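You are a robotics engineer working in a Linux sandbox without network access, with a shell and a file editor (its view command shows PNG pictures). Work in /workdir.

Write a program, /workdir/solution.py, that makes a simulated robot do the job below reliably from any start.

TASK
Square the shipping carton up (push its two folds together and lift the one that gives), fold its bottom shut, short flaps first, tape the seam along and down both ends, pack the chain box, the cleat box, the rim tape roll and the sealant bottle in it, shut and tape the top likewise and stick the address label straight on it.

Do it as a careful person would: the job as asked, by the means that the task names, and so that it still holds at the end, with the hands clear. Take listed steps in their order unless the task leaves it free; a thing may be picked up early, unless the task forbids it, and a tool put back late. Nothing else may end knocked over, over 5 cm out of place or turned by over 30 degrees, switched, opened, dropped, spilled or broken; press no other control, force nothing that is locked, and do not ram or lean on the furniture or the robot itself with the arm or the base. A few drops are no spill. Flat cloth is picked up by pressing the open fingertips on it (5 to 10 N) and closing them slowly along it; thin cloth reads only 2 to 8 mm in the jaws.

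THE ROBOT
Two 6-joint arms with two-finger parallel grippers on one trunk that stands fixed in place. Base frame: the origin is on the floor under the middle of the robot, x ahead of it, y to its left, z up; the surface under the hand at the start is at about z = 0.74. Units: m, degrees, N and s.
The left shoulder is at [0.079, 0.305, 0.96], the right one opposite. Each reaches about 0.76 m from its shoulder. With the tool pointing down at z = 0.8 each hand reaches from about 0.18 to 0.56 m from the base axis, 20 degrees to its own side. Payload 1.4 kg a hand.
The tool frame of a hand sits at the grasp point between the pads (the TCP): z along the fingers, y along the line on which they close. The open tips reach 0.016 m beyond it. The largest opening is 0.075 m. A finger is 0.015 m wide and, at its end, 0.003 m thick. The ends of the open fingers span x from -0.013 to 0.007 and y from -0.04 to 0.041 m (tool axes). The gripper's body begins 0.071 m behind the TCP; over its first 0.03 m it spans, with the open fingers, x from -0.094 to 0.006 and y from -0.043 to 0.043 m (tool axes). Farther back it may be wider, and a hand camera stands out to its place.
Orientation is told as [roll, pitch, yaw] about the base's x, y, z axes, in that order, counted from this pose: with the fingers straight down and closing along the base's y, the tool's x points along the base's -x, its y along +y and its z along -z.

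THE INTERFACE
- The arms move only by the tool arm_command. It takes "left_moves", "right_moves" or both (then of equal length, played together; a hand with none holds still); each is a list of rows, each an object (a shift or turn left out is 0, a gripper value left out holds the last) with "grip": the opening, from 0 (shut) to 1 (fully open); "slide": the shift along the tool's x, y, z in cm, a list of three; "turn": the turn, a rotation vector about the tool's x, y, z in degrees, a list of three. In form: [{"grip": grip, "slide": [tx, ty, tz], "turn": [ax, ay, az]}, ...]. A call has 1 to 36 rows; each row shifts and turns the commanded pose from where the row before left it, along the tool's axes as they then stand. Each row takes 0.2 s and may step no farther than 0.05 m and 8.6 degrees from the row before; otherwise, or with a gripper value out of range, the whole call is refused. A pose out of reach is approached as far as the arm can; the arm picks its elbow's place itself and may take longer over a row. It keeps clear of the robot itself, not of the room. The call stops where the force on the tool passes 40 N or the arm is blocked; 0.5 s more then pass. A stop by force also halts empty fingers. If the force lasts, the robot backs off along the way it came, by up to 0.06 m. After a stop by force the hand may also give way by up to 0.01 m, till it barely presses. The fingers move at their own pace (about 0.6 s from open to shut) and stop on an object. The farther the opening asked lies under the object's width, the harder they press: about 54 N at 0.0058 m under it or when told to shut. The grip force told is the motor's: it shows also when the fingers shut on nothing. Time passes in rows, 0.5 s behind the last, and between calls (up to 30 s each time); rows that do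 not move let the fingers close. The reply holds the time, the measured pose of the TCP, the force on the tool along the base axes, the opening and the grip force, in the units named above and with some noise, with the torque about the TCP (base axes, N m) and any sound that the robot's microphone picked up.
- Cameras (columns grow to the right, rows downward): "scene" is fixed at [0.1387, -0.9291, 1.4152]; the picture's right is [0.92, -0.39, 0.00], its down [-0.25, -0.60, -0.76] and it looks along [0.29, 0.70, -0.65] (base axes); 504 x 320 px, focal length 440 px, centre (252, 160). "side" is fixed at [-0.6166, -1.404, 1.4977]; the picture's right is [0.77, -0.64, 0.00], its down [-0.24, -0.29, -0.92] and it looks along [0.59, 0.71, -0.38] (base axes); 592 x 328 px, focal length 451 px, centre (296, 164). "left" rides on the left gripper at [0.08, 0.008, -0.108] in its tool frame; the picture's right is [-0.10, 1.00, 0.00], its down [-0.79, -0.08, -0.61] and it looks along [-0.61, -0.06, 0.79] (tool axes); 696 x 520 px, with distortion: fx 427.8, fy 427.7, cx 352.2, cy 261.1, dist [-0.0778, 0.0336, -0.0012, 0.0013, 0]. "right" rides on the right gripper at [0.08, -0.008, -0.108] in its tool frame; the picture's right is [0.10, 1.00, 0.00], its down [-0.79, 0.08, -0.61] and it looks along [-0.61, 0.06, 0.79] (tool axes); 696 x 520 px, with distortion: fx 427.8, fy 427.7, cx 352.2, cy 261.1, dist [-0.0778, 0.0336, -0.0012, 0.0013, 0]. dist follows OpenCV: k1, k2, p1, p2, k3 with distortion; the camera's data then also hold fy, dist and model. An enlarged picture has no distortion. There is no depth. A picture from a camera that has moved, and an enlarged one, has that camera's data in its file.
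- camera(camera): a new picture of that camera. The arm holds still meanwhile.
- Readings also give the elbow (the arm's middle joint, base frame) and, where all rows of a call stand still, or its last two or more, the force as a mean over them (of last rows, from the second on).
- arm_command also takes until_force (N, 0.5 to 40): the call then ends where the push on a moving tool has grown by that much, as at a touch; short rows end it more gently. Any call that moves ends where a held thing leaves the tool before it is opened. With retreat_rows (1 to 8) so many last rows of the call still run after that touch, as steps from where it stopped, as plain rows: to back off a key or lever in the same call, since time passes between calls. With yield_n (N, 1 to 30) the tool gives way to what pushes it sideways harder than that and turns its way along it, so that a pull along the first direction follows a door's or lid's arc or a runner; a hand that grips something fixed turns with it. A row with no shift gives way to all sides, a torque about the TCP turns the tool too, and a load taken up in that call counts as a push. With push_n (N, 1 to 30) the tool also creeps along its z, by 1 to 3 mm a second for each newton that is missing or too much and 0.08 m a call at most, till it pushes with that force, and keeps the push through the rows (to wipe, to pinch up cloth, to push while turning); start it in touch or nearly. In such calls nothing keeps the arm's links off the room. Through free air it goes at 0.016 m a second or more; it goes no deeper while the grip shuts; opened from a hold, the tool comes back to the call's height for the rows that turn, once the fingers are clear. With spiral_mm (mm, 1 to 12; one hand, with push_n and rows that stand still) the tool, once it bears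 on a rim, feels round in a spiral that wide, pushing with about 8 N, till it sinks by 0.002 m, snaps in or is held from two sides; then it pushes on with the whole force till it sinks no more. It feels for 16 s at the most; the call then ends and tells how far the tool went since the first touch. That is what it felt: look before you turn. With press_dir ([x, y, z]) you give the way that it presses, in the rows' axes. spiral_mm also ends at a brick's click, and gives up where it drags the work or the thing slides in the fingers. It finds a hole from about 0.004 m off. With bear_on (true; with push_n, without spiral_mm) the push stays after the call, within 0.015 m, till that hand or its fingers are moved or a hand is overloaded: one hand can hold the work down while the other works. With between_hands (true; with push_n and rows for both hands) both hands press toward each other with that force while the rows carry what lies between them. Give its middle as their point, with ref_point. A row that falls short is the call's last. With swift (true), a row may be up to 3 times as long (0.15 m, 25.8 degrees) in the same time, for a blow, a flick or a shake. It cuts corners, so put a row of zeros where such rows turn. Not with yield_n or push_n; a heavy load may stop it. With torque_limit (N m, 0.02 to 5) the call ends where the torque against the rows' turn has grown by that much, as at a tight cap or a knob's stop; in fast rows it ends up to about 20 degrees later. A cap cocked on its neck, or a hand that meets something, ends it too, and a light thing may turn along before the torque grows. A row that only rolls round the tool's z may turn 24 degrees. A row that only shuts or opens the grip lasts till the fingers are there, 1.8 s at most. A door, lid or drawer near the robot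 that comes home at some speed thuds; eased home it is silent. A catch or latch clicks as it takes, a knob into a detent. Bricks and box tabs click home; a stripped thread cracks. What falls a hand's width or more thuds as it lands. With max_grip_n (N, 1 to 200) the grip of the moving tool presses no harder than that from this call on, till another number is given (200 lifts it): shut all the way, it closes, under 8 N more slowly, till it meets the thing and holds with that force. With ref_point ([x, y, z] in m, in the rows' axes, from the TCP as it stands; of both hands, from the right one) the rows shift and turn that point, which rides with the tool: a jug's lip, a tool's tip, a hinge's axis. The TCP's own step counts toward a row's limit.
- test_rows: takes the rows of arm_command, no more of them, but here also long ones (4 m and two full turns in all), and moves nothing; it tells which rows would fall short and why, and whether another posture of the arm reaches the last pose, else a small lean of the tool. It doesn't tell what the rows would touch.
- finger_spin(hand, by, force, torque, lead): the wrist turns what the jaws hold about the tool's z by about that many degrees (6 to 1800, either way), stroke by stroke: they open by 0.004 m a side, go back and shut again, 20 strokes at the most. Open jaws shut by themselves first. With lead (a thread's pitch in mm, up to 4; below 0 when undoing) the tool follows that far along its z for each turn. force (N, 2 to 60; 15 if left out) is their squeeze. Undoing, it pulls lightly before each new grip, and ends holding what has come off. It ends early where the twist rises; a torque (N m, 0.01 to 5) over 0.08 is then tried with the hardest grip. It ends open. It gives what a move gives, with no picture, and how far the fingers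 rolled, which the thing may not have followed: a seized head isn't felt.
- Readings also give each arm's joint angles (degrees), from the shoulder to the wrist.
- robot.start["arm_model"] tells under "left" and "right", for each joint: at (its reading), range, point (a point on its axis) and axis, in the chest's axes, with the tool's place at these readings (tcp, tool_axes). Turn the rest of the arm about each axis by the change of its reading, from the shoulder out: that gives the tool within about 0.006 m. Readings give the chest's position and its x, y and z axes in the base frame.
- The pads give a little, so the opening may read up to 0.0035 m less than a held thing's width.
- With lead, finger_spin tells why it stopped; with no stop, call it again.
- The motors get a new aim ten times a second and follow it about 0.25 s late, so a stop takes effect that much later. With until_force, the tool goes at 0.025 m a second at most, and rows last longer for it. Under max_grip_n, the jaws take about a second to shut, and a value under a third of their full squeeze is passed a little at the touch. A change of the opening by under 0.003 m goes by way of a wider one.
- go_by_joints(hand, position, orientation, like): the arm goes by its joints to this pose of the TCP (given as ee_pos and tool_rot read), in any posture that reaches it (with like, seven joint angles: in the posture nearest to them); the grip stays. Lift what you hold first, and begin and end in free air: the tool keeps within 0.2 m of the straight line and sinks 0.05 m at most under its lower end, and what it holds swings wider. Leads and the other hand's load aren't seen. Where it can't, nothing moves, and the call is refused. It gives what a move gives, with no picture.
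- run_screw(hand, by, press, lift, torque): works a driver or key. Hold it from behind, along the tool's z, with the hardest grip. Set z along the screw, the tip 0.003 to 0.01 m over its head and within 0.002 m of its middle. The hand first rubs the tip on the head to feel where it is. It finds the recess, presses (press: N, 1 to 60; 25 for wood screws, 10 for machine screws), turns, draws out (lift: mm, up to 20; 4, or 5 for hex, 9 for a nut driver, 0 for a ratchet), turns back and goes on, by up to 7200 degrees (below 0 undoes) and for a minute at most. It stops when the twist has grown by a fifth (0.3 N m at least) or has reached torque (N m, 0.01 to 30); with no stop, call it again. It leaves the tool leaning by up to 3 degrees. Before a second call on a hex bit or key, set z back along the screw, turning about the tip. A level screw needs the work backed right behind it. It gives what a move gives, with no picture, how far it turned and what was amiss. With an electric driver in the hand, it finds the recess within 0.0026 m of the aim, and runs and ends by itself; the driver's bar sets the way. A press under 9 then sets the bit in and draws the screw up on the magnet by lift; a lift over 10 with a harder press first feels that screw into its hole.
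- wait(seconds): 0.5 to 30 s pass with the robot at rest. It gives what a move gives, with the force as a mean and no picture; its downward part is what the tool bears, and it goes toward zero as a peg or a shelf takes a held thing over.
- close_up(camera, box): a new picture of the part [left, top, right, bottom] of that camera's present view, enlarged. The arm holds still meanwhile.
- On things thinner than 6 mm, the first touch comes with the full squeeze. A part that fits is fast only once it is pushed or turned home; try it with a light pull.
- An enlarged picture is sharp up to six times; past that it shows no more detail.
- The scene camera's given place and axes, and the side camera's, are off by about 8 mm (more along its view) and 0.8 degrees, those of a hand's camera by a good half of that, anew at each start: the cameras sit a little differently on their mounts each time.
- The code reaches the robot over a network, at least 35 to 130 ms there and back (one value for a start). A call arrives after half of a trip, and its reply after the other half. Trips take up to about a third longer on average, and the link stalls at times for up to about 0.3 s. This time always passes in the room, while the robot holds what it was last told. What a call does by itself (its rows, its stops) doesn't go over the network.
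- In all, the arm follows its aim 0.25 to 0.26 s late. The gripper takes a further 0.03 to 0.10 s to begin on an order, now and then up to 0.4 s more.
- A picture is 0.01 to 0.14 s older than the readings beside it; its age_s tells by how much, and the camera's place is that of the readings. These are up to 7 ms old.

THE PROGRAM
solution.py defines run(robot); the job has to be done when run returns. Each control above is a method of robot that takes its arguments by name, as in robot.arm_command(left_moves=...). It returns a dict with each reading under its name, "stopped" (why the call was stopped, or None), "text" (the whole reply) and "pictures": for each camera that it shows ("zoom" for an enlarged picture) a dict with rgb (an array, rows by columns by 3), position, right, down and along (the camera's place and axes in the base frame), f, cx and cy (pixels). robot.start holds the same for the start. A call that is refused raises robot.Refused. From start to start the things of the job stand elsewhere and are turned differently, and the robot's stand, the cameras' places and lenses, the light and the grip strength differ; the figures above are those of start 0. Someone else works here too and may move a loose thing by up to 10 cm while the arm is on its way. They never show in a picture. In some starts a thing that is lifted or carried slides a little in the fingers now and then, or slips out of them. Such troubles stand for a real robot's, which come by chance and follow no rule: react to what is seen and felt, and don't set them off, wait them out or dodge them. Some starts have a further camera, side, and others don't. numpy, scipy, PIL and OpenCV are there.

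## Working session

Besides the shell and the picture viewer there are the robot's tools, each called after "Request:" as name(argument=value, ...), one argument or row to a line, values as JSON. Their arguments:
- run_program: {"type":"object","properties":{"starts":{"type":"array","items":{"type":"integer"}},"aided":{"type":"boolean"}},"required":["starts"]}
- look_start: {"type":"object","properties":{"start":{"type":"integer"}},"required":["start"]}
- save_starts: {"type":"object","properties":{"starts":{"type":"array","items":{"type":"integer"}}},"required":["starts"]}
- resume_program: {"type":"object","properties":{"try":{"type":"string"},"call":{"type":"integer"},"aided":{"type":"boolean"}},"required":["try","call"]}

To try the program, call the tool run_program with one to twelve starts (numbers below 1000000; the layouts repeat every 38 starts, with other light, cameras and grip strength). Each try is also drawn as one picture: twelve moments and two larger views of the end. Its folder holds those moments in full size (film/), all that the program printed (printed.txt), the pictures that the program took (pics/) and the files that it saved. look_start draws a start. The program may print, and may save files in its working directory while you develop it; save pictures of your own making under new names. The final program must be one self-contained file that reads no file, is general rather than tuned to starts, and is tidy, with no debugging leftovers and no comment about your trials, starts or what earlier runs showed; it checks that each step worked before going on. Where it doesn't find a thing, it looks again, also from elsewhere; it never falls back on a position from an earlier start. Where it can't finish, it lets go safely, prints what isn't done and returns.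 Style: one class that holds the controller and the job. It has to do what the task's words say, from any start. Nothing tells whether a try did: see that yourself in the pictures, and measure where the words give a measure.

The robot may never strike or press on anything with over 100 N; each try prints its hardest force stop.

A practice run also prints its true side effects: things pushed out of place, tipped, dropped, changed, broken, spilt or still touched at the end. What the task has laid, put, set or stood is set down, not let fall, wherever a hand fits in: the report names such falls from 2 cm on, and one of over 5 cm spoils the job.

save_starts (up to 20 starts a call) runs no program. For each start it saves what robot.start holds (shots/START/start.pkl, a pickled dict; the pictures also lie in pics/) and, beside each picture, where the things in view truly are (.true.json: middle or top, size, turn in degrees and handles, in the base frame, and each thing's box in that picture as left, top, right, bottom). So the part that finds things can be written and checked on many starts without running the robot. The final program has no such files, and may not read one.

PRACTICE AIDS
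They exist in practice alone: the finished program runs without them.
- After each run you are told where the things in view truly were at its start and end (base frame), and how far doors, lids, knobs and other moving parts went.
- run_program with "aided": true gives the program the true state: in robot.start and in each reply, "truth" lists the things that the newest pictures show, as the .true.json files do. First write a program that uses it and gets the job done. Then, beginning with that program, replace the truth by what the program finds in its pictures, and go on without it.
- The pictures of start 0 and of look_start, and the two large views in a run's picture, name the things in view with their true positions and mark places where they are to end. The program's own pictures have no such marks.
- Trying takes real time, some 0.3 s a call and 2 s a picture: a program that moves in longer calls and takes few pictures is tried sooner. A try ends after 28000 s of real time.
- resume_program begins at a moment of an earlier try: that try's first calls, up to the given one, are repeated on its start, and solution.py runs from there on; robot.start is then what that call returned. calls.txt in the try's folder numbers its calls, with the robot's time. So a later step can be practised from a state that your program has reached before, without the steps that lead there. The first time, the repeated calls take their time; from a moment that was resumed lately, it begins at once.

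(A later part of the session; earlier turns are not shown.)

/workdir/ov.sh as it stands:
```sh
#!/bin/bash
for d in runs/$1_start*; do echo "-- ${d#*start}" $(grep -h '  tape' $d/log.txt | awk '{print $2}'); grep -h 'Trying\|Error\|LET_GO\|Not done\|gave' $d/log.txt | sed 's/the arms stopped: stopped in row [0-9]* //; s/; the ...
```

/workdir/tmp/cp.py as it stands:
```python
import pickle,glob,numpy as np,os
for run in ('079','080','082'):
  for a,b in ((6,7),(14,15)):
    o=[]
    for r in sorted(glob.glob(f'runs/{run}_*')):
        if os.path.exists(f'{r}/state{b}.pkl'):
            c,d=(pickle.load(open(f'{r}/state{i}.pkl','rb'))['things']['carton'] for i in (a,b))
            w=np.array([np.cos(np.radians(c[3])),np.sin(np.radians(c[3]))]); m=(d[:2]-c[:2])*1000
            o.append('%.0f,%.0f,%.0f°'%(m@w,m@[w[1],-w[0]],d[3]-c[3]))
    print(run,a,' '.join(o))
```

Request:
run_program(
  starts=[214,223,224,225,226,227,228,229],
  aided=true,
)

```text
start 214: the program ran to its end; ended at 902 s after 403 calls; force stops 0; side effects: none; picture: runs/083_start214/film.png
truly, at the start (base frame, m): shipping carton middle [0.426, -0.169, 0.742], turned -96.0 degrees; chain box middle [0.337, 0.177, 0.754], turned 16.0 degrees; shipping carton inside top [0.379, -0.163, 0.818], turned -96.0 degrees; cleat box middle [0.427, 0.009, 0.753], turned 27.0 degrees; rim tape roll middle [0.33, 0.013, 0.753], turned 147.0 degrees; sealant bottle middle [0.274, -0.069, 0.777], turned 41.0 degrees; address label middle [0.526, 0.061, 0.815], turned -95.0 degrees; shipping carton front bottom flap middle [0.335, -0.158, 0.742], turned to 0.0 degrees (shut 90.0, open 0.0); shipping carton left bottom flap middle [0.342, -0.129, 0.748], turned to 0.0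 degrees (shut 90.0, open 0.0); shipping carton back bottom flap middle [0.318, -0.307, 0.751], turned to 0.0 degrees (shut 90.0, open 0.0); shipping carton left wall middle [0.429, -0.139, 0.748], turned to 2.0 degrees (shut 90.0, open 0.0); shipping carton back wall middle [0.409, -0.317, 0.751], turned to 178.0 degrees (shut 90.0, open 0.0); shipping carton right bottom flap middle [0.319, -0.338, 0.744], turned to -0.0 degrees (shut 90.0, open 0.0); pad pin middle [0.415, 0.298, 0.766], turned 14.0 degrees; shipping carton right wall middle [0.406, -0.348, 0.744], turned to 2.0 degrees (shut 90.0, open 0.0); shipping carton left top flap middle [0.516, -0.148, 0.748], turned to 0.0 degrees (shut 90.0, open 0.0)
truly, at the end (base frame, m): shipping carton middle [0.348, -0.205, 0.869], turned -46.0 degrees; chain box middle [0.337, 0.177, 0.754], turned 16.0 degrees; shipping carton inside top [0.403, -0.152, 0.916], turned -46.0 degrees; cleat box middle [0.566, 0.198, 0.753], turned -90.0 degrees; rim tape roll middle [0.283, 0.061, 0.753], turned 161.0 degrees; sealant bottle middle [0.467, 0.177, 0.777], turned 86.0 degrees; address label middle [0.526, 0.061, 0.815], turned -95.0 degrees
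truly, parts that move: shipping carton front bottom flap turns from 90 (shut) to 0 (open) degrees: 0 at the start, -3.2 to 90.4 on the way, 90.4 at the end; shipping carton left bottom flap turns from 90 (shut) to 0 (open) degrees: 0 at the start, 0 to 153.9 on the way, 93 at the end; shipping carton back bottom flap turns from 90 (shut) to 0 (open) degrees: 0 at the start, -22.2 to 90.4 on the way, 90.4 at the end; shipping carton left wall turns from 90 (shut) to 0 (open) degrees: 2 at the start, 2 to 135 on the way, 87.9 at the end; shipping carton back wall turns from 90 (shut) to 0 (open) degrees: 178 at the start, 45 to 178 on the way, 92.1 at the end; shipping carton right bottom flap turns from 90 (shut) to 0 (open) degrees: -0 at the start, -0 to 153.3 on the way, 92.5 at the end; shipping carton right wall turns from 90 (shut) to 0 (open) degrees: 2 at the start, 2 to 135 on the way, 87.9 at the end; shipping carton left top flap turns from 90 (shut) to 0 (open) degrees: 0 at the start, 0 to 0 on the way, 0 at the end

start 223: the program ran to its end; ended at 836 s after 362 calls; force stops 0; side effects: none; picture: runs/083_start223/film.png
truly, at the start (base frame, m): shipping carton middle [0.46, -0.219, 0.742], turned -101.0 degrees; chain box middle [0.329, 0.187, 0.754], turned -167.0 degrees; shipping carton inside top [0.414, -0.209, 0.818], turned -101.0 degrees; cleat box middle [0.503, -0.006, 0.753], turned 101.0 degrees; rim tape roll middle [0.404, 0.017, 0.753], turned -159.0 degrees; sealant bottle middle [0.587, 0.003, 0.777], turned -75.0 degrees; address label middle [0.473, 0.157, 0.815], turned -101.0 degrees; pad pin middle [0.415, 0.348, 0.766], turned 14.0 degrees; shipping carton left bottom flap middle [0.38,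 -0.172, 0.748], turned to 0.0 degrees (shut 90.0, open 0.0); shipping carton front bottom flap middle [0.37, -0.2, 0.742], turned to 0.0 degrees (shut 90.0, open 0.0); transport wedge middle [0.485, 0.344, 0.779], turned -90.0 degrees; pin board middle [0.45, 0.345, 0.754], turned -90.0 degrees; shipping carton back bottom flap middle [0.34, -0.347, 0.751], turned to 0.0 degrees (shut 90.0, open 0.0); shipping carton left wall middle [0.466, -0.189, 0.748], turned to 2.0 degrees (shut 90.0, open 0.0); pad board middle [0.45, 0.615, 0.752], turned -90.0 degrees; shipping carton back wall middle [0.43, -0.365, 0.751], turned to 178.0 degrees (shut 90.0, open 0.0)
truly, at the end (base frame, m): shipping carton middle [0.348, -0.205, 0.869], turned -45.0 degrees; chain box middle [0.329, 0.187, 0.754], turned -167.0 degrees; shipping carton inside top [0.402, -0.151, 0.916], turned -45.0 degrees; cleat box middle [0.497, 0.036, 0.753], turned 0.0 degrees; rim tape roll middle [0.286, 0.077, 0.753], turned -144.0 degrees; sealant bottle middle [0.587, 0.003, 0.777], turned -75.0 degrees; address label middle [0.473, 0.157, 0.815], turned -101.0 degrees
truly, parts that move: shipping carton left bottom flap turns from 90 (shut) to 0 (open) degrees: 0 at the start, 0 to 153.1 on the way, 92.5 at the end; shipping carton front bottom flap turns from 90 (shut) to 0 (open) degrees: 0 at the start, 0 to 90.4 on the way, 90.3 at the end; shipping carton back bottom flap turns from 90 (shut) to 0 (open) degrees: 0 at the start, -21.7 to 90.4 on the way, 90.4 at the end; shipping carton left wall turns from 90 (shut) to 0 (open) degrees: 2 at the start, 2 to 135 on the way, 87.5 at the end; shipping carton back wall turns from 90 (shut) to 0 (open) degrees: 178 at the start, 45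 to 178 on the way, 92.5 at the end; shipping carton right wall turns from 90 (shut) to 0 (open) degrees: 2 at the start, 2 to 135 on the way, 87.5 at the end; shipping carton left top flap turns from 90 (shut) to 0 (open) degrees: 0 at the start, 0 to 0 on the way, 0 at the end; shipping carton back top flap turns from 90 (shut) to 0 (open) degrees: 0 at the start, 0 to 2.5 on the way, 1.1 at the end

start 224: the program ran to its end; ended at 1129 s after 479 calls; force stops 0; side effects: none; picture: runs/083_start224/film.png
truly, at the start (base frame, m): shipping carton middle [0.34, -0.13, 0.742], turned -82.0 degrees; chain box middle [0.273, 0.263, 0.754], turned -114.0 degrees; shipping carton inside top [0.293, -0.137, 0.818], turned -82.0 degrees; cleat box middle [0.408, 0.284, 0.753], turned -133.0 degrees; rim tape roll middle [0.233, 0.083, 0.753], turned -99.0 degrees; sealant bottle middle [0.322, 0.047, 0.777], turned 120.0 degrees; address label middle [0.501, 0.145, 0.815], turned -87.0 degrees; shipping carton left wall middle [0.336, -0.1, 0.748], turned to 2.0 degrees (shut 90.0, open 0.0); shipping carton left bottom flap middle [0.249, -0.113, 0.748], turned to 0.0 degrees (shut 90.0, open 0.0); shipping carton front bottom flap middle [0.25, -0.144, 0.742], turned to 0.0 degrees (shut 90.0, open 0.0); shipping carton left top flap middle [0.422, -0.088, 0.748], turned to 0.0 degrees (shut 90.0, open 0.0); shipping carton front top flap middle [0.43, -0.117, 0.742], turned to 0.0 degrees (shut 90.0, open 0.0); shipping carton back wall middle [0.362, -0.278, 0.751], turned to 178.0 degrees (shut 90.0, open 0.0); shipping carton back bottom flap middle [0.272, -0.292, 0.751], turned to 0.0 degrees (shut 90.0, open 0.0); label feeder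 middle [0.527, 0.146, 0.777], turned -87.0 degrees; pad pin middle [0.365, 0.399, 0.766], turned 14.0 degrees
truly, at the end (base frame, m): shipping carton middle [0.333, -0.19, 0.869], turned -48.0 degrees; chain box middle [0.273, 0.263, 0.754], turned -114.0 degrees; shipping carton inside top [0.39, -0.139, 0.916], turned -48.0 degrees; cleat box middle [0.408, 0.284, 0.753], turned -133.0 degrees; rim tape roll middle [0.252, 0.119, 0.753], turned -129.0 degrees; sealant bottle middle [0.332, 0.184, 0.777], turned 135.0 degrees; address label middle [0.501, 0.145, 0.815], turned -87.0 degrees; pad board middle [0.4, 0.665, 0.752], turned -90.0 degrees; pad pin middle [0.365, 0.399, 0.766], turned 14.0 degrees; red tape gun middle [0.41, -0.525, 0.769], turned 14.0 degrees
truly, parts that move: shipping carton left wall turns from 90 (shut) to 0 (open) degrees: 2 at the start, 2 to 135 on the way, 87.5 at the end; shipping carton left bottom flap turns from 90 (shut) to 0 (open) degrees: 0 at the start, 0 to 153 on the way, 92.4 at the end; shipping carton front bottom flap turns from 90 (shut) to 0 (open) degrees: 0 at the start, -12 to 90.4 on the way, 90.3 at the end; shipping carton left top flap turns from 90 (shut) to 0 (open) degrees: 0 at the start, 0 to 0 on the way, 0 at the end; shipping carton front top flap turns from 90 (shut) to 0 (open) degrees: 0 at the start, -0.4 to 2.1 on the way, 0.1 at the end; shipping carton back wall turns from 90 (shut) to 0 (open) degrees: 178 at the start, 45 to 178 on the way, 92.5 at the end; shipping carton back bottom flap turns from 90 (shut) to 0 (open) degrees: 0 at the start, -22.6 to 90.4 on the way, 90.4 at the end; shipping carton right wall turns from 90 (shut) to 0 (open) degrees: 2 at the start, 2 to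 135 on the way, 87.5 at the end

start 225: the program ran to its end; ended at 898 s after 404 calls; force stops 0; side effects: none; picture: runs/083_start225/film.png
truly, at the start (base frame, m): shipping carton middle [0.495, -0.159, 0.742], turned -96.0 degrees; chain box middle [0.391, 0.101, 0.754], turned -171.0 degrees; shipping carton inside top [0.448, -0.155, 0.818], turned -96.0 degrees; cleat box middle [0.336, -0.031, 0.753], turned 114.0 degrees; rim tape roll middle [0.512, 0.138, 0.753], turned 169.0 degrees; sealant bottle middle [0.419, 0.01, 0.777], turned -126.0 degrees; address label middle [0.632, 0.059, 0.815], turned -79.0 degrees; shipping carton back bottom flap middle [0.389, -0.299, 0.751], turned to 0.0 degrees (shut 90.0, open 0.0); shipping carton right bottom flap middle [0.39, -0.33, 0.744], turned to -0.0 degrees (shut 90.0, open 0.0); shipping carton front bottom flap middle [0.404, -0.15, 0.742], turned to 0.0 degrees (shut 90.0, open 0.0); shipping carton back wall middle [0.48, -0.309, 0.751], turned to 178.0 degrees (shut 90.0, open 0.0); shipping carton left bottom flap middle [0.411, -0.121, 0.748], turned to 0.0 degrees (shut 90.0, open 0.0); shipping carton right wall middle [0.477, -0.339, 0.744], turned to 2.0 degrees (shut 90.0, open 0.0); shipping carton left wall middle [0.498, -0.13, 0.748], turned to 2.0 degrees (shut 90.0, open 0.0); shipping carton back top flap middle [0.571, -0.318, 0.751], turned to 0.0 degrees (shut 90.0, open 0.0); shipping carton right top flap middle [0.564, -0.347, 0.744], turned to -0.0 degrees (shut 90.0, open 0.0)
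truly, at the end (base frame, m): shipping carton middle [0.343, -0.209, 0.869], turned -43.0 degrees; chain box middle [0.395, 0.164, 0.754], turned -179.0 degrees; shipping carton inside top [0.396, -0.153, 0.916], turned -43.0 degrees; cleat box middle [0.332, 0.264, 0.753], turned -179.0 degrees; rim tape roll middle [0.512, 0.138, 0.753], turned 169.0 degrees; sealant bottle middle [0.371, 0.341, 0.777], turned -82.0 degrees; address label middle [0.632, 0.059, 0.815], turned -79.0 degrees
truly, parts that move: shipping carton back bottom flap turns from 90 (shut) to 0 (open) degrees: 0 at the start, -21.4 to 90.4 on the way, 90.4 at the end; shipping carton right bottom flap turns from 90 (shut) to 0 (open) degrees: -0 at the start, -0 to 153.2 on the way, 92.5 at the end; shipping carton front bottom flap turns from 90 (shut) to 0 (open) degrees: 0 at the start, -2.1 to 90.4 on the way, 90.3 at the end; shipping carton back wall turns from 90 (shut) to 0 (open) degrees: 178 at the start, 45 to 178 on the way, 92.5 at the end; shipping carton left bottom flap turns from 90 (shut) to 0 (open) degrees: 0 at the start, 0 to 153.9 on the way, 93.1 at the end; shipping carton right wall turns from 90 (shut) to 0 (open) degrees: 2 at the start, 2 to 135 on the way, 87.5 at the end; shipping carton left wall turns from 90 (shut) to 0 (open) degrees: 2 at the start, 2 to 135 on the way, 87.5 at the end; shipping carton back top flap turns from 90 (shut) to 0 (open) degrees: 0 at the start, -1.8 to 2.5 on the way, 1.5 at the end

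start 226: the program ran to its end; ended at 862 s after 376 calls; force stops 0; side effects: none; picture: runs/083_start226/film.png
truly, at the start (base frame, m): shipping carton middle [0.522, -0.125, 0.742], turned -87.0 degrees; chain box middle [0.368, 0.184, 0.754], turned -144.0 degrees; shipping carton inside top [0.475, -0.127, 0.818], turned -87.0 degrees; cleat box middle [0.484, 0.143, 0.753], turned 64.0 degrees; rim tape roll middle [0.338, 0.025, 0.753], turned -63.0 degrees; sealant bottle middle [0.397, 0.342, 0.777], turned 136.0 degrees; address label middle [0.59, 0.21, 0.815], turned -90.0 degrees; shipping carton left bottom flap middle [0.433, -0.099, 0.748], turned to 0.0 degrees (shut 90.0, open 0.0); shipping carton front bottom flap middle [0.431, -0.129, 0.742], turned to 0.0 degrees (shut 90.0, open 0.0); pad pin middle [0.465, 0.448, 0.766], turned 14.0 degrees; shipping carton left wall middle [0.521, -0.095, 0.748], turned to 2.0 degrees (shut 90.0, open 0.0); shipping carton back bottom flap middle [0.437, -0.279, 0.751], turned to 0.0 degrees (shut 90.0, open 0.0); pin board middle [0.5, 0.445, 0.754], turned -90.0 degrees; transport wedge middle [0.535, 0.444, 0.779], turned -90.0 degrees; shipping carton right bottom flap middle [0.443, -0.308, 0.744], turned to -0.0 degrees (shut 90.0, open 0.0); shipping carton back wall middle [0.529, -0.275, 0.751], turned to 178.0 degrees (shut 90.0, open 0.0)
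truly, at the end (base frame, m): shipping carton middle [0.347, -0.206, 0.869], turned -46.0 degrees; chain box middle [0.368, 0.184, 0.754], turned -144.0 degrees; shipping carton inside top [0.402, -0.153, 0.916], turned -46.0 degrees; cleat box middle [0.479, 0.259, 0.753], turned -120.0 degrees; rim tape roll middle [0.337, 0.42, 0.753], turned 42.0 degrees; sealant bottle middle [0.397, 0.342, 0.777], turned 136.0 degrees; address label middle [0.59, 0.21, 0.815], turned -90.0 degrees
truly, parts that move: shipping carton left bottom flap turns from 90 (shut) to 0 (open) degrees: 0 at the start, 0 to 154.5 on the way, 93.4 at the end; shipping carton front bottom flap turns from 90 (shut) to 0 (open) degrees: 0 at the start, -3.4 to 90.4 on the way, 90.3 at the end; shipping carton left wall turns from 90 (shut) to 0 (open) degrees: 2 at the start, 2 to 135 on the way, 87.5 at the end; shipping carton back bottom flap turns from 90 (shut) to 0 (open) degrees: 0 at the start, -21.9 to 90.4 on the way, 90.4 at the end; shipping carton right bottom flap turns from 90 (shut) to 0 (open) degrees: -0 at the start, -0 to 153.5 on the way, 92.6 at the end; shipping carton back wall turns from 90 (shut) to 0 (open) degrees: 178 at the start, 45 to 178 on the way, 92.5 at the end; shipping carton left top flap turns from 90 (shut) to 0 (open) degrees: 0 at the start, 0 to 0 on the way, 0 at the end; shipping carton right wall turns from 90 (shut) to 0 (open) degrees: 2 at the start, 2 to 135 on the way, 87.5 at the end

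start 227: the program ran to its end; ended at 868 s after 378 calls; force stops 0; side effects: none; picture: runs/083_start227/film.png
truly, at the start (base frame, m): shipping carton middle [0.515, -0.165, 0.742], turned -90.0 degrees; chain box middle [0.539, 0.225, 0.754], turned -13.0 degrees; shipping carton inside top [0.468, -0.165, 0.818], turned -90.0 degrees; cleat box middle [0.376, 0.013, 0.753], turned -174.0 degrees; rim tape roll middle [0.598, -0.029, 0.753], turned -8.0 degrees; sealant bottle middle [0.329, 0.147, 0.777], turned -115.0 degrees; address label middle [0.59, 0.11, 0.815], turned -90.0 degrees; shipping carton left bottom flap middle [0.428, -0.135, 0.748], turned to 0.0 degrees (shut 90.0, open 0.0); shipping carton front bottom flap middle [0.424, -0.165, 0.742], turned to 0.0 degrees (shut 90.0, open 0.0); shipping carton back bottom flap middle [0.424, -0.315, 0.751], turned to 0.0 degrees (shut 90.0, open 0.0); pad pin middle [0.465, 0.348, 0.766], turned 14.0 degrees; shipping carton right bottom flap middle [0.428, -0.345, 0.744], turned to -0.0 degrees (shut 90.0, open 0.0); shipping carton left wall middle [0.515, -0.135, 0.748], turned to 2.0 degrees (shut 90.0, open 0.0); transport wedge middle [0.535, 0.344, 0.779], turned -90.0 degrees; pin board middle [0.5, 0.345, 0.754], turned -90.0 degrees; shipping carton back wall middle [0.515, -0.315, 0.751], turned to 178.0 degrees (shut 90.0, open 0.0)
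truly, at the end (base frame, m): shipping carton middle [0.353, -0.203, 0.869], turned -45.0 degrees; chain box middle [0.539, 0.225, 0.754], turned -13.0 degrees; shipping carton inside top [0.408, -0.149, 0.916], turned -45.0 degrees; cleat box middle [0.469, 0.075, 0.753], turned 60.0 degrees; rim tape roll middle [0.406, 0.177, 0.753], turned 8.0 degrees; sealant bottle middle [0.329, 0.147, 0.777], turned -115.0 degrees; address label middle [0.59, 0.11, 0.815], turned -90.0 degrees
truly, parts that move: shipping carton left bottom flap turns from 90 (shut) to 0 (open) degrees: 0 at the start, 0 to 154.8 on the way, 93.6 at the end; shipping carton front bottom flap turns from 90 (shut) to 0 (open) degrees: 0 at the start, -3.1 to 90.4 on the way, 90.4 at the end; shipping carton back bottom flap turns from 90 (shut) to 0 (open) degrees: 0 at the start, -22 to 90.4 on the way, 90.4 at the end; shipping carton right bottom flap turns from 90 (shut) to 0 (open) degrees: -0 at the start, -0.3 to 153.7 on the way, 92.8 at the end; shipping carton left wall turns from 90 (shut) to 0 (open) degrees: 2 at the start, 2 to 135 on the way, 87.6 at the end; shipping carton back wall turns from 90 (shut) to 0 (open) degrees: 178 at the start, 45 to 178 on the way, 92.4 at the end; shipping carton right wall turns from 90 (shut) to 0 (open) degrees: 2 at the start, 2 to 135 on the way, 87.6 at the end; shipping carton left top flap turns from 90 (shut) to 0 (open) degrees: 0 at the start, 0 to 0.4 on the way, 0.3 at the end

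start 228: the program ran to its end; ended at 916 s after 414 calls; force stops 0; side effects: none; picture: runs/083_start228/film.png
truly, at the start (base frame, m): shipping carton middle [0.452, -0.319, 0.742], turned -104.0 degrees; chain box middle [0.338, 0.083, 0.754], turned 1.0 degrees; shipping carton inside top [0.406, -0.308, 0.818], turned -104.0 degrees; cleat box middle [0.307, -0.014, 0.753], turned 8.0 degrees; rim tape roll middle [0.496, -0.105, 0.753], turned -106.0 degrees; sealant bottle middle [0.311, -0.169, 0.777], turned 27.0 degrees; address label middle [0.527, 0.068, 0.815], turned -111.0 degrees; pad pin middle [0.415, 0.249, 0.766], turned 14.0 degrees; shipping carton left bottom flap middle [0.374, -0.269, 0.748], turned to 0.0 degrees (shut 90.0, open 0.0); shipping carton front bottom flap middle [0.363, -0.297, 0.742], turned to 0.0 degrees (shut 90.0, open 0.0); transport wedge middle [0.485, 0.244, 0.779], turned -90.0 degrees; pin board middle [0.45, 0.245, 0.754], turned -90.0 degrees; pad board middle [0.45, 0.515, 0.752], turned -90.0 degrees; shipping carton back bottom flap middle [0.328, -0.443, 0.751], turned to 0.0 degrees (shut 90.0, open 0.0); shipping carton left wall middle [0.459, -0.289, 0.748], turned to 2.0 degrees (shut 90.0, open 0.0); shipping carton right bottom flap middle [0.325, -0.473, 0.744], turned to -0.0 degrees (shut 90.0, open 0.0)
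truly, at the end (base frame, m): shipping carton middle [0.343, -0.208, 0.869], turned -46.0 degrees; chain box middle [0.29, 0.156, 0.754], turned -120.0 degrees; shipping carton inside top [0.397, -0.154, 0.916], turned -46.0 degrees; cleat box middle [0.429, 0.117, 0.753], turned 89.0 degrees; rim tape roll middle [0.346, 0.118, 0.753], turned -76.0 degrees; sealant bottle middle [0.288, 0.039, 0.777], turned 58.0 degrees; address label middle [0.527, 0.068, 0.815], turned -111.0 degrees
truly, parts that move: shipping carton left bottom flap turns from 90 (shut) to 0 (open) degrees: 0 at the start, 0 to 151.5 on the way, 91.6 at the end; shipping carton front bottom flap turns from 90 (shut) to 0 (open) degrees: 0 at the start, 0 to 90.4 on the way, 90.3 at the end; shipping carton back bottom flap turns from 90 (shut) to 0 (open) degrees: 0 at the start, -27 to 90.4 on the way, 90.4 at the end; shipping carton left wall turns from 90 (shut) to 0 (open) degrees: 2 at the start, 2 to 135 on the way, 88 at the end; shipping carton right bottom flap turns from 90 (shut) to 0 (open) degrees: -0 at the start, -0 to 154.2 on the way, 93.1 at the end; shipping carton back wall turns from 90 (shut) to 0 (open) degrees: 178 at the start, 45 to 178 on the way, 92 at the end; shipping carton right wall turns from 90 (shut) to 0 (open) degrees: 2 at the start, 2 to 135 on the way, 88 at the end; shipping carton left top flap turns from 90 (shut) to 0 (open) degrees: 0 at the start, 0 to 0 on the way, 0 at the end

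start 229: the program ran to its end; ended at 822 s after 364 calls; force stops 0; side effects: none; picture: runs/083_start229/film.png
truly, at the start (base frame, m): shipping carton middle [0.395, -0.124, 0.742], turned -103.0 degrees; chain box middle [0.446, 0.257, 0.754], turned -17.0 degrees; shipping carton inside top [0.349, -0.114, 0.818], turned -103.0 degrees; cleat box middle [0.334, 0.089, 0.753], turned 171.0 degrees; rim tape roll middle [0.503, 0.022, 0.753], turned 55.0 degrees; sealant bottle middle [0.414, 0.034, 0.777], turned 6.0 degrees; address label middle [0.602, 0.159, 0.815], turned -106.0 degrees; shipping carton front bottom flap middle [0.306, -0.104, 0.742], turned to 0.0 degrees (shut 90.0, open 0.0); shipping carton back bottom flap middle [0.273, -0.25, 0.751], turned to 0.0 degrees (shut 90.0, open 0.0); shipping carton left bottom flap middle [0.316, -0.076, 0.748], turned to 0.0 degrees (shut 90.0, open 0.0); shipping carton back wall middle [0.362, -0.271, 0.751], turned to 178.0 degrees (shut 90.0, open 0.0); shipping carton left wall middle [0.402, -0.095, 0.748], turned to 2.0 degrees (shut 90.0, open 0.0); shipping carton right bottom flap middle [0.27, -0.281, 0.744], turned to -0.0 degrees (shut 90.0, open 0.0); shipping carton right wall middle [0.355, -0.3, 0.744], turned to 2.0 degrees (shut 90.0, open 0.0); shipping carton left top flap middle [0.487, -0.114, 0.748], turned to 0.0 degrees (shut 90.0, open 0.0); shipping carton front top flap middle [0.484, -0.144, 0.742], turned to 0.0 degrees (shut 90.0, open 0.0)
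truly, at the end (base frame, m): shipping carton middle [0.345, -0.212, 0.869], turned -46.0 degrees; chain box middle [0.446, 0.257, 0.754], turned -17.0 degrees; shipping carton inside top [0.4, -0.158, 0.916], turned -46.0 degrees; cleat box middle [0.334, 0.089, 0.753], turned 171.0 degrees; rim tape roll middle [0.364, 0.178, 0.753], turned 25.0 degrees; sealant bottle middle [0.443, 0.117, 0.777], turned 21.0 degrees; address label middle [0.602, 0.159, 0.815], turned -106.0 degrees
truly, parts that move: shipping carton front bottom flap turns from 90 (shut) to 0 (open) degrees: 0 at the start, -4.4 to 90.4 on the way, 90.3 at the end; shipping carton back bottom flap turns from 90 (shut) to 0 (open) degrees: 0 at the start, -21.3 to 90.4 on the way, 90.4 at the end; shipping carton left bottom flap turns from 90 (shut) to 0 (open) degrees: 0 at the start, 0 to 154.4 on the way, 93.4 at the end; shipping carton back wall turns from 90 (shut) to 0 (open) degrees: 178 at the start, 45 to 178 on the way, 92.5 at the end; shipping carton left wall turns from 90 (shut) to 0 (open) degrees: 2 at the start, 2 to 135 on the way, 87.5 at the end; shipping carton right bottom flap turns from 90 (shut) to 0 (open) degrees: -0 at the start, -0 to 154.9 on the way, 93.5 at the end; shipping carton right wall turns from 90 (shut) to 0 (open) degrees: 2 at the start, 2 to 135 on the way, 87.5 at the end; shipping carton left top flap turns from 90 (shut) to 0 (open) degrees: 0 at the start, 0 to 0 on the way, 0 at the end
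```

```bash
cd /workdir; ./ov.sh 083; sed -i "s/for run in ('079','080','082')/for run in ('082','083')/" tmp/cp.py; ./py tmp/cp.py; for d in runs/083_*; do echo $d $(grep -o ' L[0-9]*' $d/trace.txt | tr -d ' L' | sort -n | tail -1); done; grep roller runs/083_start223/trace.txt | cut -c1-170
```

```text
-- 214 ################
-- 223 ################
-- 224 ################
stand it on its head: the arms stopped: out of reach
stand it on its head: the arms stopped: out of reach
fold the short bottom flaps: a flap does not give
-- 225 ################
-- 226 ################
-- 227 ################
-- 228 ################
-- 229 ################
082 6 -7,4,3° -7,5,4° -5,5,3° -6,2,3° -6,8,5° -16,12,11° -10,25,6° -5,4,5° -13,14,7° -1,3,0° -2,4,3°
082 14 1,-1,-0° -0,-1,0° 0,0,0° 1,-1,-0° -1,1,0° -0,-1,-0° 1,-1,-0° 2,1,0° 1,0,0° 0,-2,-0° -1,-0,-0°
083 6 0,0,-1° 0,1,-1° -0,-1,-0° 0,1,-1° -0,1,-1° 1,-0,-1° 0,-3,-0° 1,-1,-0°
083 14 
runs/083_start214 97
runs/083_start223 96
runs/083_start224 94
runs/083_start225 97
runs/083_start226 99
runs/083_start227 100
runs/083_start228 95
runs/083_start229 96
   [290] sight_roller:1699 |r [480 -229 961] e[-1 3 0] a0 F[0 0 0] w22
   [291] sight_roller:1700 |r [480 -231 961] e[0 1 0] a0 F[0 0 0] w22
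   [292] roller goal [-117 0 40] read [-116 0 40] true [-114 -3 42] F [0 0 0]  L95 C[6, -79] -45.0/90
   [293] roller goal [-144 -6 -46] read [-140 -4 -46] true [-139 -9 -45] F [0 0 0]  L95 C[6, -79] -45.0/90
   [294] roller goal [-124 -6 -45] read [-123 -6 -44] true [-124 -10 -43] F [0 0 0]  L95 C[6, -79] -45.0/90
   [295] roller goal [-119 -7 -46] read [-119 -6 -45] true [-119 -10 -44] F [5 0 0]  L79 C[6, -79] -45.0/90
   [296] roller goal [-119 -7 -28] read [-118 -10 -31] true [-116 -14 -30] F [5 0 0]  rip L79 C[6, -79] -45.0/90
   [297] roller goal [-118 -5 -8] read [-118 -11 -10] true [-118 -15 -10] F [5 1 0]  rip L79 C[6, -79] -45.0/90
   [298] roller goal [-118 -3 -2] read [-118 -9 -4] true [-117 -14 -4] F [5 1 0]  L79 C[6, -79] -45.0/90
   [299] roller goal [-123 -1 -2] read [-121 -1 -2] true [-123 -5 0] F [0 0 0]  L95 C[6, -79] -45.0/90
   [300] roller goal [-126 -4 19] read [-122 -2 19] true [-123 -5 21] F [0 0 0]  L95 C[6, -79] -45.0/90
   [301] roller goal [-93 -6 17] read [-93 -5 19] true [-95 -9 20] F [0 0 0]  L96 C[6, -79] -45.0/90
   [302] roller goal [-91 -7 11] read [-91 -7 15] true [-92 -11 15] F [0 1 -5]  rip L95 C[6, -79] -45.0/90
   [303] roller goal [-91 -7 12] read [-91 -6 17] true [-91 -10 15] F [0 1 -8]  L95 C[6, -79] -45.0/90
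   [304] roller goal [-80 -7 17] read [-88 -7 16] true [-88 -11 15] F [1 -1 -6]  L95 C[6, -79] -45.0/90
   [305] roller goal [-55 -6 16] read [-68 -8 16] true [-66 -12 15] F [1 0 -6]  rip L95 C[6, -79] -45.0/90
   [306] roller goal [-30 -6 16] read [-42 -7 16] true [-43 -10 15] F [1 -1 -6]  rip L95 C[6, -79] -45.0/90
   [311] roller goal [12 -5 16] read [2 -8 16] true [3 -11 14] F [1 0 -6]  rip rip L78 C[6, -79] -45.0/90
   [312] roller goal [46 -4 16] read [38 -11 15] true [40 -14 14] F [0 1 -8]  rip rip L78 C[6, -79] -45.0/90
   [313] roller goal [80 -1 15] read [73 -10 14] true [75 -13 13] F [-1 1 -8]  rip rip L78 C[6, -79] -45.0/90
   [317] roller goal [111 1 14] read [103 -6 13] true [106 -8 13] F [0 1 -7]  rip rip L85 C[6, -79] -45.0/90
   [318] roller goal [110 1 19] read [114 1 16] true [117 -1 16] F [-1 1 0]  L85 C[6, -79] -45.0/90
   [319] roller goal [127 -4 21] read [131 -3 21] true [133 -6 21] F [-1 1 -1]  L85 C[6, -79] -45.0/90
   [320] roller goal [123 -6 -14] read [127 -4 -14] true [130 -7 -13] F [-2 2 -1]  L85 C[6, -79] -45.0/90
   [321] roller goal [116 -7 -14] read [121 -5 -14] true [126 -8 -15] F [-5 2 -2]  L88 C[6, -79] -45.0/90
   [322] roller goal [119 -8 -15] read [122 -8 -12] true [125 -11 -14] F [-7 3 -2]  rip L89 C[6, -79] -45.0/90
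   [323] roller goal [122 -7 -26] read [122 -8 -22] true [124 -12 -23] F [-7 3 -2]  rip L89 C[6, -79] -45.0/90
   [324] roller goal [122 -6 -48] read [123 -6 -43] true [123 -10 -44] F [-7 3 -2]  rip L89 C[6, -79] -45.0/90
   [325] roller goal [123 -6 -55] read [123 -6 -51] true [123 -10 -52] F [-7 2 -2]  L89 C[6, -79] -45.0/90
   [326] roller goal [123 -6 -55] read [124 -4 -50] true [128 -7 -51] F [-7 3 -4]  snap L89 C[6, -79] -45.0/90
   [327] roller goal [156 0 -40] read [160 0 -39] true [167 -1 -42] F [-1 1 -2]  L89 C[6, -79] -45.0/90
```

```bash
cd /workdir && awk '/^== 2/,/^== 5/' runs/083_start224/log.txt | cut -c1-420; sed -n '/^    def stand_carton/,/^    def turn_over/p' job.py | head -5; grep -n '    def ' job.py | sed -n '60,140p' | tr -s ' ' | cut -c1-60 | paste - - -
```

```text
== 2 square the carton up [call 65, t 196, real 366, cpu 77]
   [71] found flat carton 4v 0.95/543 u0.3 [328 -132 741] -82  err [-1 1 -1] 0.2
   [85] found flat carton 4v 0.99/603 u0.2 [326 -104 741] -82  err [-1 1 -1] -0.1
   [90] found rim tape roll 3v 0.80/106 u0.5 [224 79 754] 0  err [2 -1 1] 0.0
   take left rim tape roll [224, 79, 756] open 74 worth 5.6
   [92] glance rim tape roll 1v 1.00/58 u0.5 [224 81 754] 0  err [2 2 1] 0.0
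   [92] glance rim tape roll 1v 1.00/58 u0.5 [224 81 754] 0  err [2 2 1] 0.0
   [92] glance rim tape roll 1v 1.00/58 u0.5 [224 81 754] 0  err [2 1 1] 0.0
   put left rim tape roll [245, 120, 757]
   [107] found rim tape roll 3v 0.98/124 u0.4 [243 117 753] -30  err [2 1 0] 0.0
   [120] found flat carton 4v 0.97/504 u0.2 [324 -78 741] -83  err [-1 0 -1] -0.6
   [129] check_unmoved flat carton 4v 0.98/272 u0.5 [323 -78 741] -82  err [-1 -1 -1] -0.3
   [166] found flat carton 4v 0.89/699 u0.2 [326 -48 740] -85  err [1 0 -2] -0.8
        bB=0 lB=0 rB=-0 bT=0 lT=0 rT=-0 bW=89 lW=91 rW=91 ([335, -45, 742], -84.0, 0)
== 3 stand it on its head [call 166, t 423, real 524, cpu 100]
   [172] found carton 4v 0.93/461 u0.4 [453 -32 819] 96 [-1 0 0 -1 -2 -3] err [1 1 0] 0.1
   !! TROUBLE  ['ready:1413', 'stand_up:1316', 'travel:660', 'move:539', 'act:547']
   [176] at |l [53 576 982] e[0 0 0] a0 F[-1 1 0] w75 |r [176 -61 925] e[0 0 0] a0 F[-1 0 1] w60
        bB=0 fB=0 lB=0 rB=-0 bT=0 lT=0 bW=89 lW=91 rW=91 ([335, -45, 742], -84.0, 0)
Trying to stand it on its head: the arms stopped: out of reach
   resync left None
   resync right None
   [192] found carton 4v 0.88/422 u0.5 [452 -34 819] 96 [-2 0 0 0 -4 -1] err [1 0 1] -0.4
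   !! TROUBLE  ['ready:1413', 'stand_up:1316', 'travel:660', 'move:539', 'act:547']
   [197] at |l [51 581 979] e[0 0 0] a0 F[0 0 1] w75 |r [174 -64 923] e[0 0 0] a0 F[-1 0 0] w60
        bB=0 fB=0 lB=0 rB=-0 bT=0 rT=-0 bW=89 lW=91 rW=91 ([335, -45, 742], -84.0, 0)
Trying to stand it on its head: the arms stopped: out of reach
   resync left None
   resync right None
   [215] found carton 4v 0.83/433 u0.6 [451 -30 819] 97 [-2 0 -1 0 -3 -1] err [0 1 0] 0.7
   [224] check_unmoved carton 4v 0.79/229 u1.1 [451 -32 819] 96 [-2 0 -1 -1 -4 -1] err [0 0 1] 0.0
   [237] found carton 4v 0.84/429 u0.4 [398 -153 739] 133 [10 2 1 0 3 1] err [5 -2 -2] -0.4
        bB=1 fB=0 lB=0 rB=-0 fT=1 lT=0 bW=103 lW=77 rW=77 ([339, -190, 869], -47.0, 90)
== 4 fold the short bottom flaps [call 237, t 596, real 626, cpu 109]
   [247] check_unmoved carton 4v 0.82/363 u0.4 [398 -153 739] 132 [11 2 1 -2 3 1] err [4 1 -2] -0.5
   !! TROUBLE  ['ready:1417', 'fold:1398']
   [260] at |l [355 -105 958] e[-4 1 5] a1 F[6 -7 -11] |r [445 -217 943] e[3 -21 -11] a3 F[-5 7 -8]
        bB=-10 fB=-12 lB=50 rB=47 lT=0 rT=-0 bW=103 lW=77 rW=77 ([338, -185, 869], -48.0, 90)
Trying to fold the short bottom flaps: a flap does not give
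   [280] found carton 4v 0.94/470 u0.3 [393 -147 739] 129 [5 1 26 25 -3 0] err [4 0 -2] -0.6
   [290] check_unmoved carton 4v 0.87/402 u0.3 [394 -149 739] 129 [5 1 26 25 -2 0] err [4 -2 -2] -0.8
   [314] found carton 4v 0.91/490 u0.3 [389 -140 739] 128 [1 1 92 92 -3 0] err [4 0 -2] -0.5
        bB=-2 fB=-1 lB=93 rB=92 fT=0 rT=-0 bW=91 lW=89 rW=89 ([335, -184, 869], -51.0, 90)
== 5 fold the long bottom flaps [call 314, t 753, real 732, cpu 119]
1045: def check_unmoved(self, name):	1052: def map_table(self, views):	1070: def clutter_gap(self, balls):
1075: def survey(self):	1116: def carton(self):	1121: def look_at_carton(self):
1133: def at_fold(hand, flat, lean, angle=2, back=0., up=0.,	1149: def face_fold(self, hand, flat, lean, forked=False):	1156: def fold_leans(self, flat, boxes):
1158: def worth(hand, lean):	1178: def best_shift(self, flat):	1190: def nudge(self, flat, by):
1192: def way(aside, sideways, lean):	1209: def open_up(self, flat):	1212: def tip(hand, angle=2, force=NONE, back=0., up=0.):
1215: def push(angle, share=1., step=0.008, down=0.):	1222: def rise(hand):	1279: def square(self):
1297: def stand_up(self, lying):	1299: def way(side, first):	1326: def pinch_ends(self, stages):
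1328: def pinch(hand, lean, middle, seam, across, height, fo	1341: def lay_down(self):	1347: def centre(self):
1354: def hinge(self, hand, long):	1360: def on_flap(self, hand, long, angle, force=0., away=0.	1369: def fold(self, long, hands, last):
1407: def ready(self, folded=0):	1424: def turn_over(self):	1434: def hold(name, pose, yaw, lean, sideways, offset=0., r
1441: def best_grasp(self, hand, name, pose, style, boxes, w	1462: def packing_grasp(self, name, pose, boxes):	1465: def any_grasps(self, name, pose=None, righting=True):
1476: def free_places(self, name, like, yaws, zones, worth):	1487: def turn_round(self, name):	1504: def set_aside(self, name, zones, worth):
1529: def clear(self):	1531: def zones(name):	1549: def pack(self, name):
1551: def nearness(pose):	1577: def gun_grasp(self, pose, side=0, lean=25, twist=0, ca	1588: def working_grasp(self, pose):
1591: def gun_yard(self, yaw):	1595: def pass_yard(self):	1600: def topplings(self, standing):
1619: def carryings(self, lying):	1630: def fetch_gun(self):	1641: def take_gun(self):
1655: def tidy_gun(self):	1665: def gun_at(self, along, up, tilt):	1672: def hold_down(self):
1683: def brace(self, along, aside, lean, force):	1692: def lift_off(self, hand):	1696: def sight_roller(self):
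1716: def lay_strip(self):	1718: def lead(along, up, tilt, force=NONE, within=1.):	1734: def roll(length, press=1., within=1., tilt=None):
1743: def unrolls(*lengths):	1751: def hop(start, end):	1759: def take_round(corner):
1805: def taped(self):	1828: def tape(self):	1843: def label_place(self):
1847: def peel_label(self):	1849: def ways(slant, pitch, side):	1875: def lay_label(self):
1896: def press_label(self):	1907: def label_slant(self):	1916: def label(self):
1928: def back_off(self, hand):	1944: def let_go(self):	1955: def steps(self):
1964: def attempt(self, title, step):	1977: def run(self):	
```

```bash
cd /workdir && sed -n 470,700p job.py
```

```text
    def pose(self, hand):
        return self.place(hand, self.joints(hand))

    def solve(self, hand, point, axes):
        return inverse(hand, point - axes @ self.point[hand] - self.errors[hand][12:] / 1000, axes)

    def margin(self, hand, poses):
        return min(self.solve(hand, *pose[:2])[1] for pose in poses)

    def work_with(self, hand, point):
        """Makes another point, given in tool axes, the one that poses refer to."""
        at, axes, force = self.goal[hand]
        self.goal[hand] = (at + axes @ (point - self.point[hand]), axes, force)
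        self.point[hand] = point

    def levers(self, hand, q):
        """Joint torques per newton at the working point, and those that bear the load."""
        points, joint_axes, tcp, axes = forward(hand, q)
        weight, centre = self.load[hand]
        return (np.cross(joint_axes, tcp + axes @ self.point[hand] - points),
                np.cross(joint_axes, tcp + axes @ centre - points)[:, 2] * weight)

    def aim(self, hand, point, axes, force):
        """The pose to command so that the soft joints hold the hand here, pressing with force."""
        q, _ = self.solve(hand, point, axes)
        levers, bearing = self.levers(hand, q)
        trail = np.clip(np.degrees((levers @ force + bearing) / STIFFNESS), -TRAIL, TRAIL)
        trail /= max(np.linalg.norm(np.radians(trail) @ levers) / LEAD, 1)
        return forward(hand, np.clip(q - self.errors[hand][:6] + trail, LOW + 1, HIGH - 1))[2:]

    def felt(self, hand):
        """The force with which the hand presses, from how far its joints trail the command."""
        q = self.joints(hand)
        levers, bearing = self.levers(hand, q)
        trail = inverse(hand, *self.sent[hand])[0] + self.errors[hand][:6] - q
        trust = 1 / np.array([0.4, 0.6, 0.6, 0.12, 0.08, 0.05])
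        return np.linalg.lstsq(levers * trust[:, None], (np.radians(trail) * STIFFNESS - bearing) * trust, rcond=None)[0]

    @staticmethod
    def between(starts, ends, step, swing):
        """Cuts the ways of the hands from one pose and force to the next into equally many pieces."""
        turns = {hand: turn_between(starts[hand][1], ends[hand][1]) for hand in ends}
        count = max(max(np.linalg.norm(ends[hand][0] - starts[hand][0]) / step, np.linalg.norm(turns[hand]) / swing,
                        np.linalg.norm(ends[hand][2] - starts[hand][2]) / 3) for hand in ends)
        count = max(int(np.ceil(count - 1e-6)), 1)
        return [{hand: (starts[hand][0] * (1 - a) + ends[hand][0] * a,
                        starts[hand][1] @ spin(turns[hand] * a),
                        starts[hand][2] * (1 - a) + ends[hand][2] * a) for hand in ends}
                for a in np.arange(1, count + 1) / count]

    def move(self, ways, step=0.03, swing=7, grip=None):
        """Plays lists of (point, axes, force) for one or both hands."""
        rows = {hand: [] for hand in ways}
        for stage in zip(*ways.values()):
            ends = {hand: (np.asarray(s[0], float), s[1], np.asarray(s[2], float) if len(s) > 2 else NONE)
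                    for hand, s in zip(ways, stage)}
            for piece in self.between(self.goal, ends, step, swing):
                self.goal.update(piece)
                aims = {hand: (*self.aim(hand, *piece[hand]), NONE) for hand in ways}
                for row in self.between({hand: (*self.sent[hand], NONE) for hand in ways}, aims, min(1.3 * step, 0.049), 8.5):
                    for hand, (tcp, axes, _) in row.items():
                        before, before_axes = self.sent[hand]
                        rows[hand].append({'slide': (before_axes.T @ (tcp - before) * 100).tolist(),
                                           'turn': turn_between(before_axes, axes).tolist()})
                        self.sent[hand] = tcp, axes
        for hand, opening in (grip or {}).items():
            rows[hand][0]['grip'] = min(opening, 1)
        for first in range(0, max(map(len, rows.values())), 36):
            self.act('arm_command', **{hand + '_moves': rows[hand][first:first + 36] for hand in ways})

    def act(self, control, **arguments):
        """Runs a control that moves the arms, and makes sure that it got through."""
        reply = self.call(control, **arguments)
        why = reply['stopped'] or 'out of reach' * ('out of reach' in reply['text'])
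        if why or any(self.opening(hand) < 0.005 for hand in self.held):
            self.recover(why)
            raise Trouble(f'the arms stopped: {why or "the jaws are empty"}')

    def recover(self, why):
        """After a stop, works out from the motors' effort where the hands are now commanded to be."""
        self.call('wait', seconds=1)
        self.adrift = set(HANDS)
        for hand in HANDS:
            q = inverse(hand, *self.read_pose(hand))[0]
            points, joint_axes, tcp, _ = forward(hand, q)
            effort = (np.cross(joint_axes, tcp - points) @ self.reading[hand + '_wrist_force']
                      + joint_axes @ self.reading[hand + '_ft_torque'])
            self.sent[hand] = forward(hand, q - np.degrees(effort / STIFFNESS) / (1 + FLEX))[2:]
            if f'({hand} hand): the held thing left' in why or hand in self.held and self.opening(hand) < 0.005:
                self.unload(hand)
            self.goal[hand] = (*self.pose(hand), self.felt(hand))

    def go(self, hand, point, axes=None, force=NONE, **options):
        self.move({hand: [(point, self.goal[hand][1] if axes is None else axes, force)]}, **options)

    def shift(self, hand, by, **options):
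        point, axes, force = self.goal[hand]
        self.go(hand, point + by, axes, force, **options)

    def lag(self, hand, way):
        """How far the hand lags behind its goal along this way, and the force that would make up for it."""
        lag = (self.goal[hand][0] - self.pose(hand)[0]) @ way
        return lag, lag / np.sum((self.levers(hand, self.joints(hand))[0] @ way) ** 2 / STIFFNESS)

    def settle(self, hand, within=0.002):
        """Makes up for sag and friction till the hand is where it is meant to be."""
        for _ in range(3):
            point, axes, force = self.goal[hand]
            miss = point - self.pose(hand)[0]
            if not within < np.linalg.norm(miss) < 0.03:
                break
            levers = self.levers(hand, self.joints(hand))[0]
            self.go(hand, point, axes, force + np.linalg.solve(levers.T @ (levers / STIFFNESS[:, None]) + np.eye(3) / 2500, miss))

    def grip(self, hand, opening, force=200):
        self.act('arm_command', **{hand + '_moves': [{'grip': min(opening, 1)}]}, max_grip_n=force)

    def obstacles(self, *but):
        offset = np.mean([self.errors[hand][12:] for hand in HANDS], axis=0) / 1000
        trunk = [(centre + offset, axes, half) for centre, axes, half in TRUNK]
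        return stack(self.fixtures + trunk + [box for name, pose in self.things.items() if name not in but for box in bounds(name, pose)])

    def body(self, hand, opening=None):
        return np.vstack([hand_balls(self.opening(hand) if opening is None else opening), self.cargo[hand]])

    def balls(self, hand, q, body):
        return arm_balls(hand, q, body) + [*self.errors[hand][12:] / 1000, 0]

    def other_arm(self, hand):
        other = HANDS[hand == 'left']
        q = self.solve(other, *self.goal[other][:2])[0]
        return np.vstack([self.balls(other, q, self.body(other)), pillar(other, q)])

    def room(self, hand, q, body, boxes, other):
        """How far the arm keeps from the boxes, from the other arm and from itself."""
        balls = self.balls(hand, q, body)
        return min(box_gaps(balls, boxes).min(), ball_gap(balls, other), ball_gap(balls[:len(body) + 3], pillar(hand, q)))

    def fit(self, hand, poses, body, boxes):
        """How well the hand fits at these poses, its very tips on the table if need be: millimetres of room or degrees of reach."""
        solved = [self.solve(hand, *pose[:2]) for pose in poses]
        margin = min(margin for _, margin in solved) - 4
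        if margin < 0:
            return margin - 50
        lift = np.outer(np.r_[body[:, 3] < 0.003, np.zeros(len(ARM_BALLS))], [0, 0, 0.01, 0])
        return min(margin, *(box_gaps(self.balls(hand, q, body) + lift, boxes).min() * 1000 for q, _ in solved))

    def route(self, hand, end):
        """Joint angles along a way from the hand's goal to the joint angles end that keeps clear of everything."""
        def room(q):
            return self.room(hand, q, body, boxes, other), forward(hand, q)[2]

        def clear(way, wanted):
            for q in way[self.random.permutation(len(way))]:
                gap, at = room(q)
                if gap < min(wanted, *(g - 0.002 + 0.25 * np.linalg.norm(at - p) for g, p in ends)):
                    return False
            return True

        def through(knots):
            return np.vstack([np.linspace(a, b, 2 + int(np.abs((b - a) * SWAY).max() / 1.5))[1:] for a, b in zip(knots, knots[1:])])

        body, boxes, other = self.body(hand), self.obstacles(), self.other_arm(hand)
        start = self.solve(hand, *self.goal[hand][:2])[0]
        ends = [room(start), room(end)]
        for wanted in (0.03, 0.015, 0.005):
            best, shortest = None, np.inf
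            for attempt in range(1500):
                stops = [[], [0.5], [0.1, 0.9], [0.05, 0.5, 0.95]][attempt and 1 + attempt % 3]
                spread = min(0.03 * attempt + 2, 25) / SWAY
                knots = [start, *(np.clip(start + (end - start) * a + self.random.normal(0, spread * min(a, 1 - a) ** 0.5),
                                          LOW + [8, 8, 30, 8, 12, 8], HIGH - [8, 8, 8, 8, 12, 8]) for a in stops), end]
                length = np.linalg.norm(np.diff(knots, axis=0) * SWAY, axis=1).sum()
                if length < shortest and clear(through(knots), wanted):
                    best, shortest, found = through(knots), length, attempt
                if best is not None and (found == 0 or attempt > found + 150):
                    break
            if best is not None:
                return best
        raise Trouble(f'the {hand} arm finds no clear way')

    def travel(self, hand, point, axes, grip=None):
        """Goes through free air to this pose; the jaws close before the way, or open after it."""
        end, margin = self.solve(hand, np.asarray(point, float), axes)
        if margin < -3:
            raise Trouble(f'the {hand} arm cannot reach far enough')
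        wider = 0 if grip is None else grip * SPAN - self.opening(hand)
        if wider < -0.002:
            self.grip(hand, grip)
        self.move({hand: [self.place(hand, q) for q in self.route(hand, end)[::-2][::-1]]}, step=0.045, swing=8)
        if hand in self.adrift or np.linalg.norm(self.pose(hand)[0] - point) > 0.02:
            tcp, axes = self.sent[hand]
            self.act('go_by_joints', hand=hand, position=tcp.tolist(),
                     orientation=Rotation.from_matrix(axes @ DOWN).as_euler('xyz', degrees=True).tolist())
            self.adrift.discard(hand)
        if wider > 0.002:
            self.grip(hand, grip)

    def rest(self, hand):
        """Takes the hand off to its side, out of the other's way and out of the cameras' sight."""
        self.work_with(hand, TIP)
        point = np.array([0.05, 0.58 * SIDE[hand], 0.98])
        if hand in self.adrift or np.linalg.norm(self.goal[hand][0] - point) > 0.01:
            self.travel(hand, point, tool(90 * SIDE[hand], 0, 0, 180))

    def take(self, grasp):
        """Takes a thing with this grasp, or a little higher if the jaws meet a wider part, and lifts it."""
        hand = grasp.hand
        self.rest(HANDS[hand == 'left'])
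        self.work_with(hand, TIP)
        self.travel(hand, grasp.pose[0] - grasp.way, grasp.pose[1], grip=grasp.opening / SPAN)
        point, axes = grasp.pose = self.glance(grasp.name, hand)(*grasp.pose)
        if self.margin(hand, [(point + Z * 0.06, axes)]) < -3:
            raise Trouble(f'the {grasp.name} lies too far off for this grasp')
        self.go(hand, point - grasp.way * 0.42, axes, step=0.012)
        self.settle(hand)
        self.shift(hand, grasp.way * 0.42, step=0.008)
        self.grip(hand, 0, grasp.squeeze)
        for _ in range(2):
            if self.opening(hand) > grasp.width + 0.004:
                self.grip(hand, grasp.opening / SPAN)
                self.shift(hand, Z * 0.004)
                self.grip(hand, 0, grasp.squeeze)
        if abs(self.opening(hand) - grasp.width + 0.001) > 0.008:
            raise Trouble(f'the {grasp.name} is not in the jaws as it should be')
        grasp.lying, self.held[hand] = self.things.pop(grasp.name), grasp
        self.load[hand], self.cargo[hand] = grasp.load, grasp.cargo
        self.go(hand, point + Z * 0.07, step=0.015)

    def put(self, hand, point, axes, over=0.06, leeway=0.035):
```

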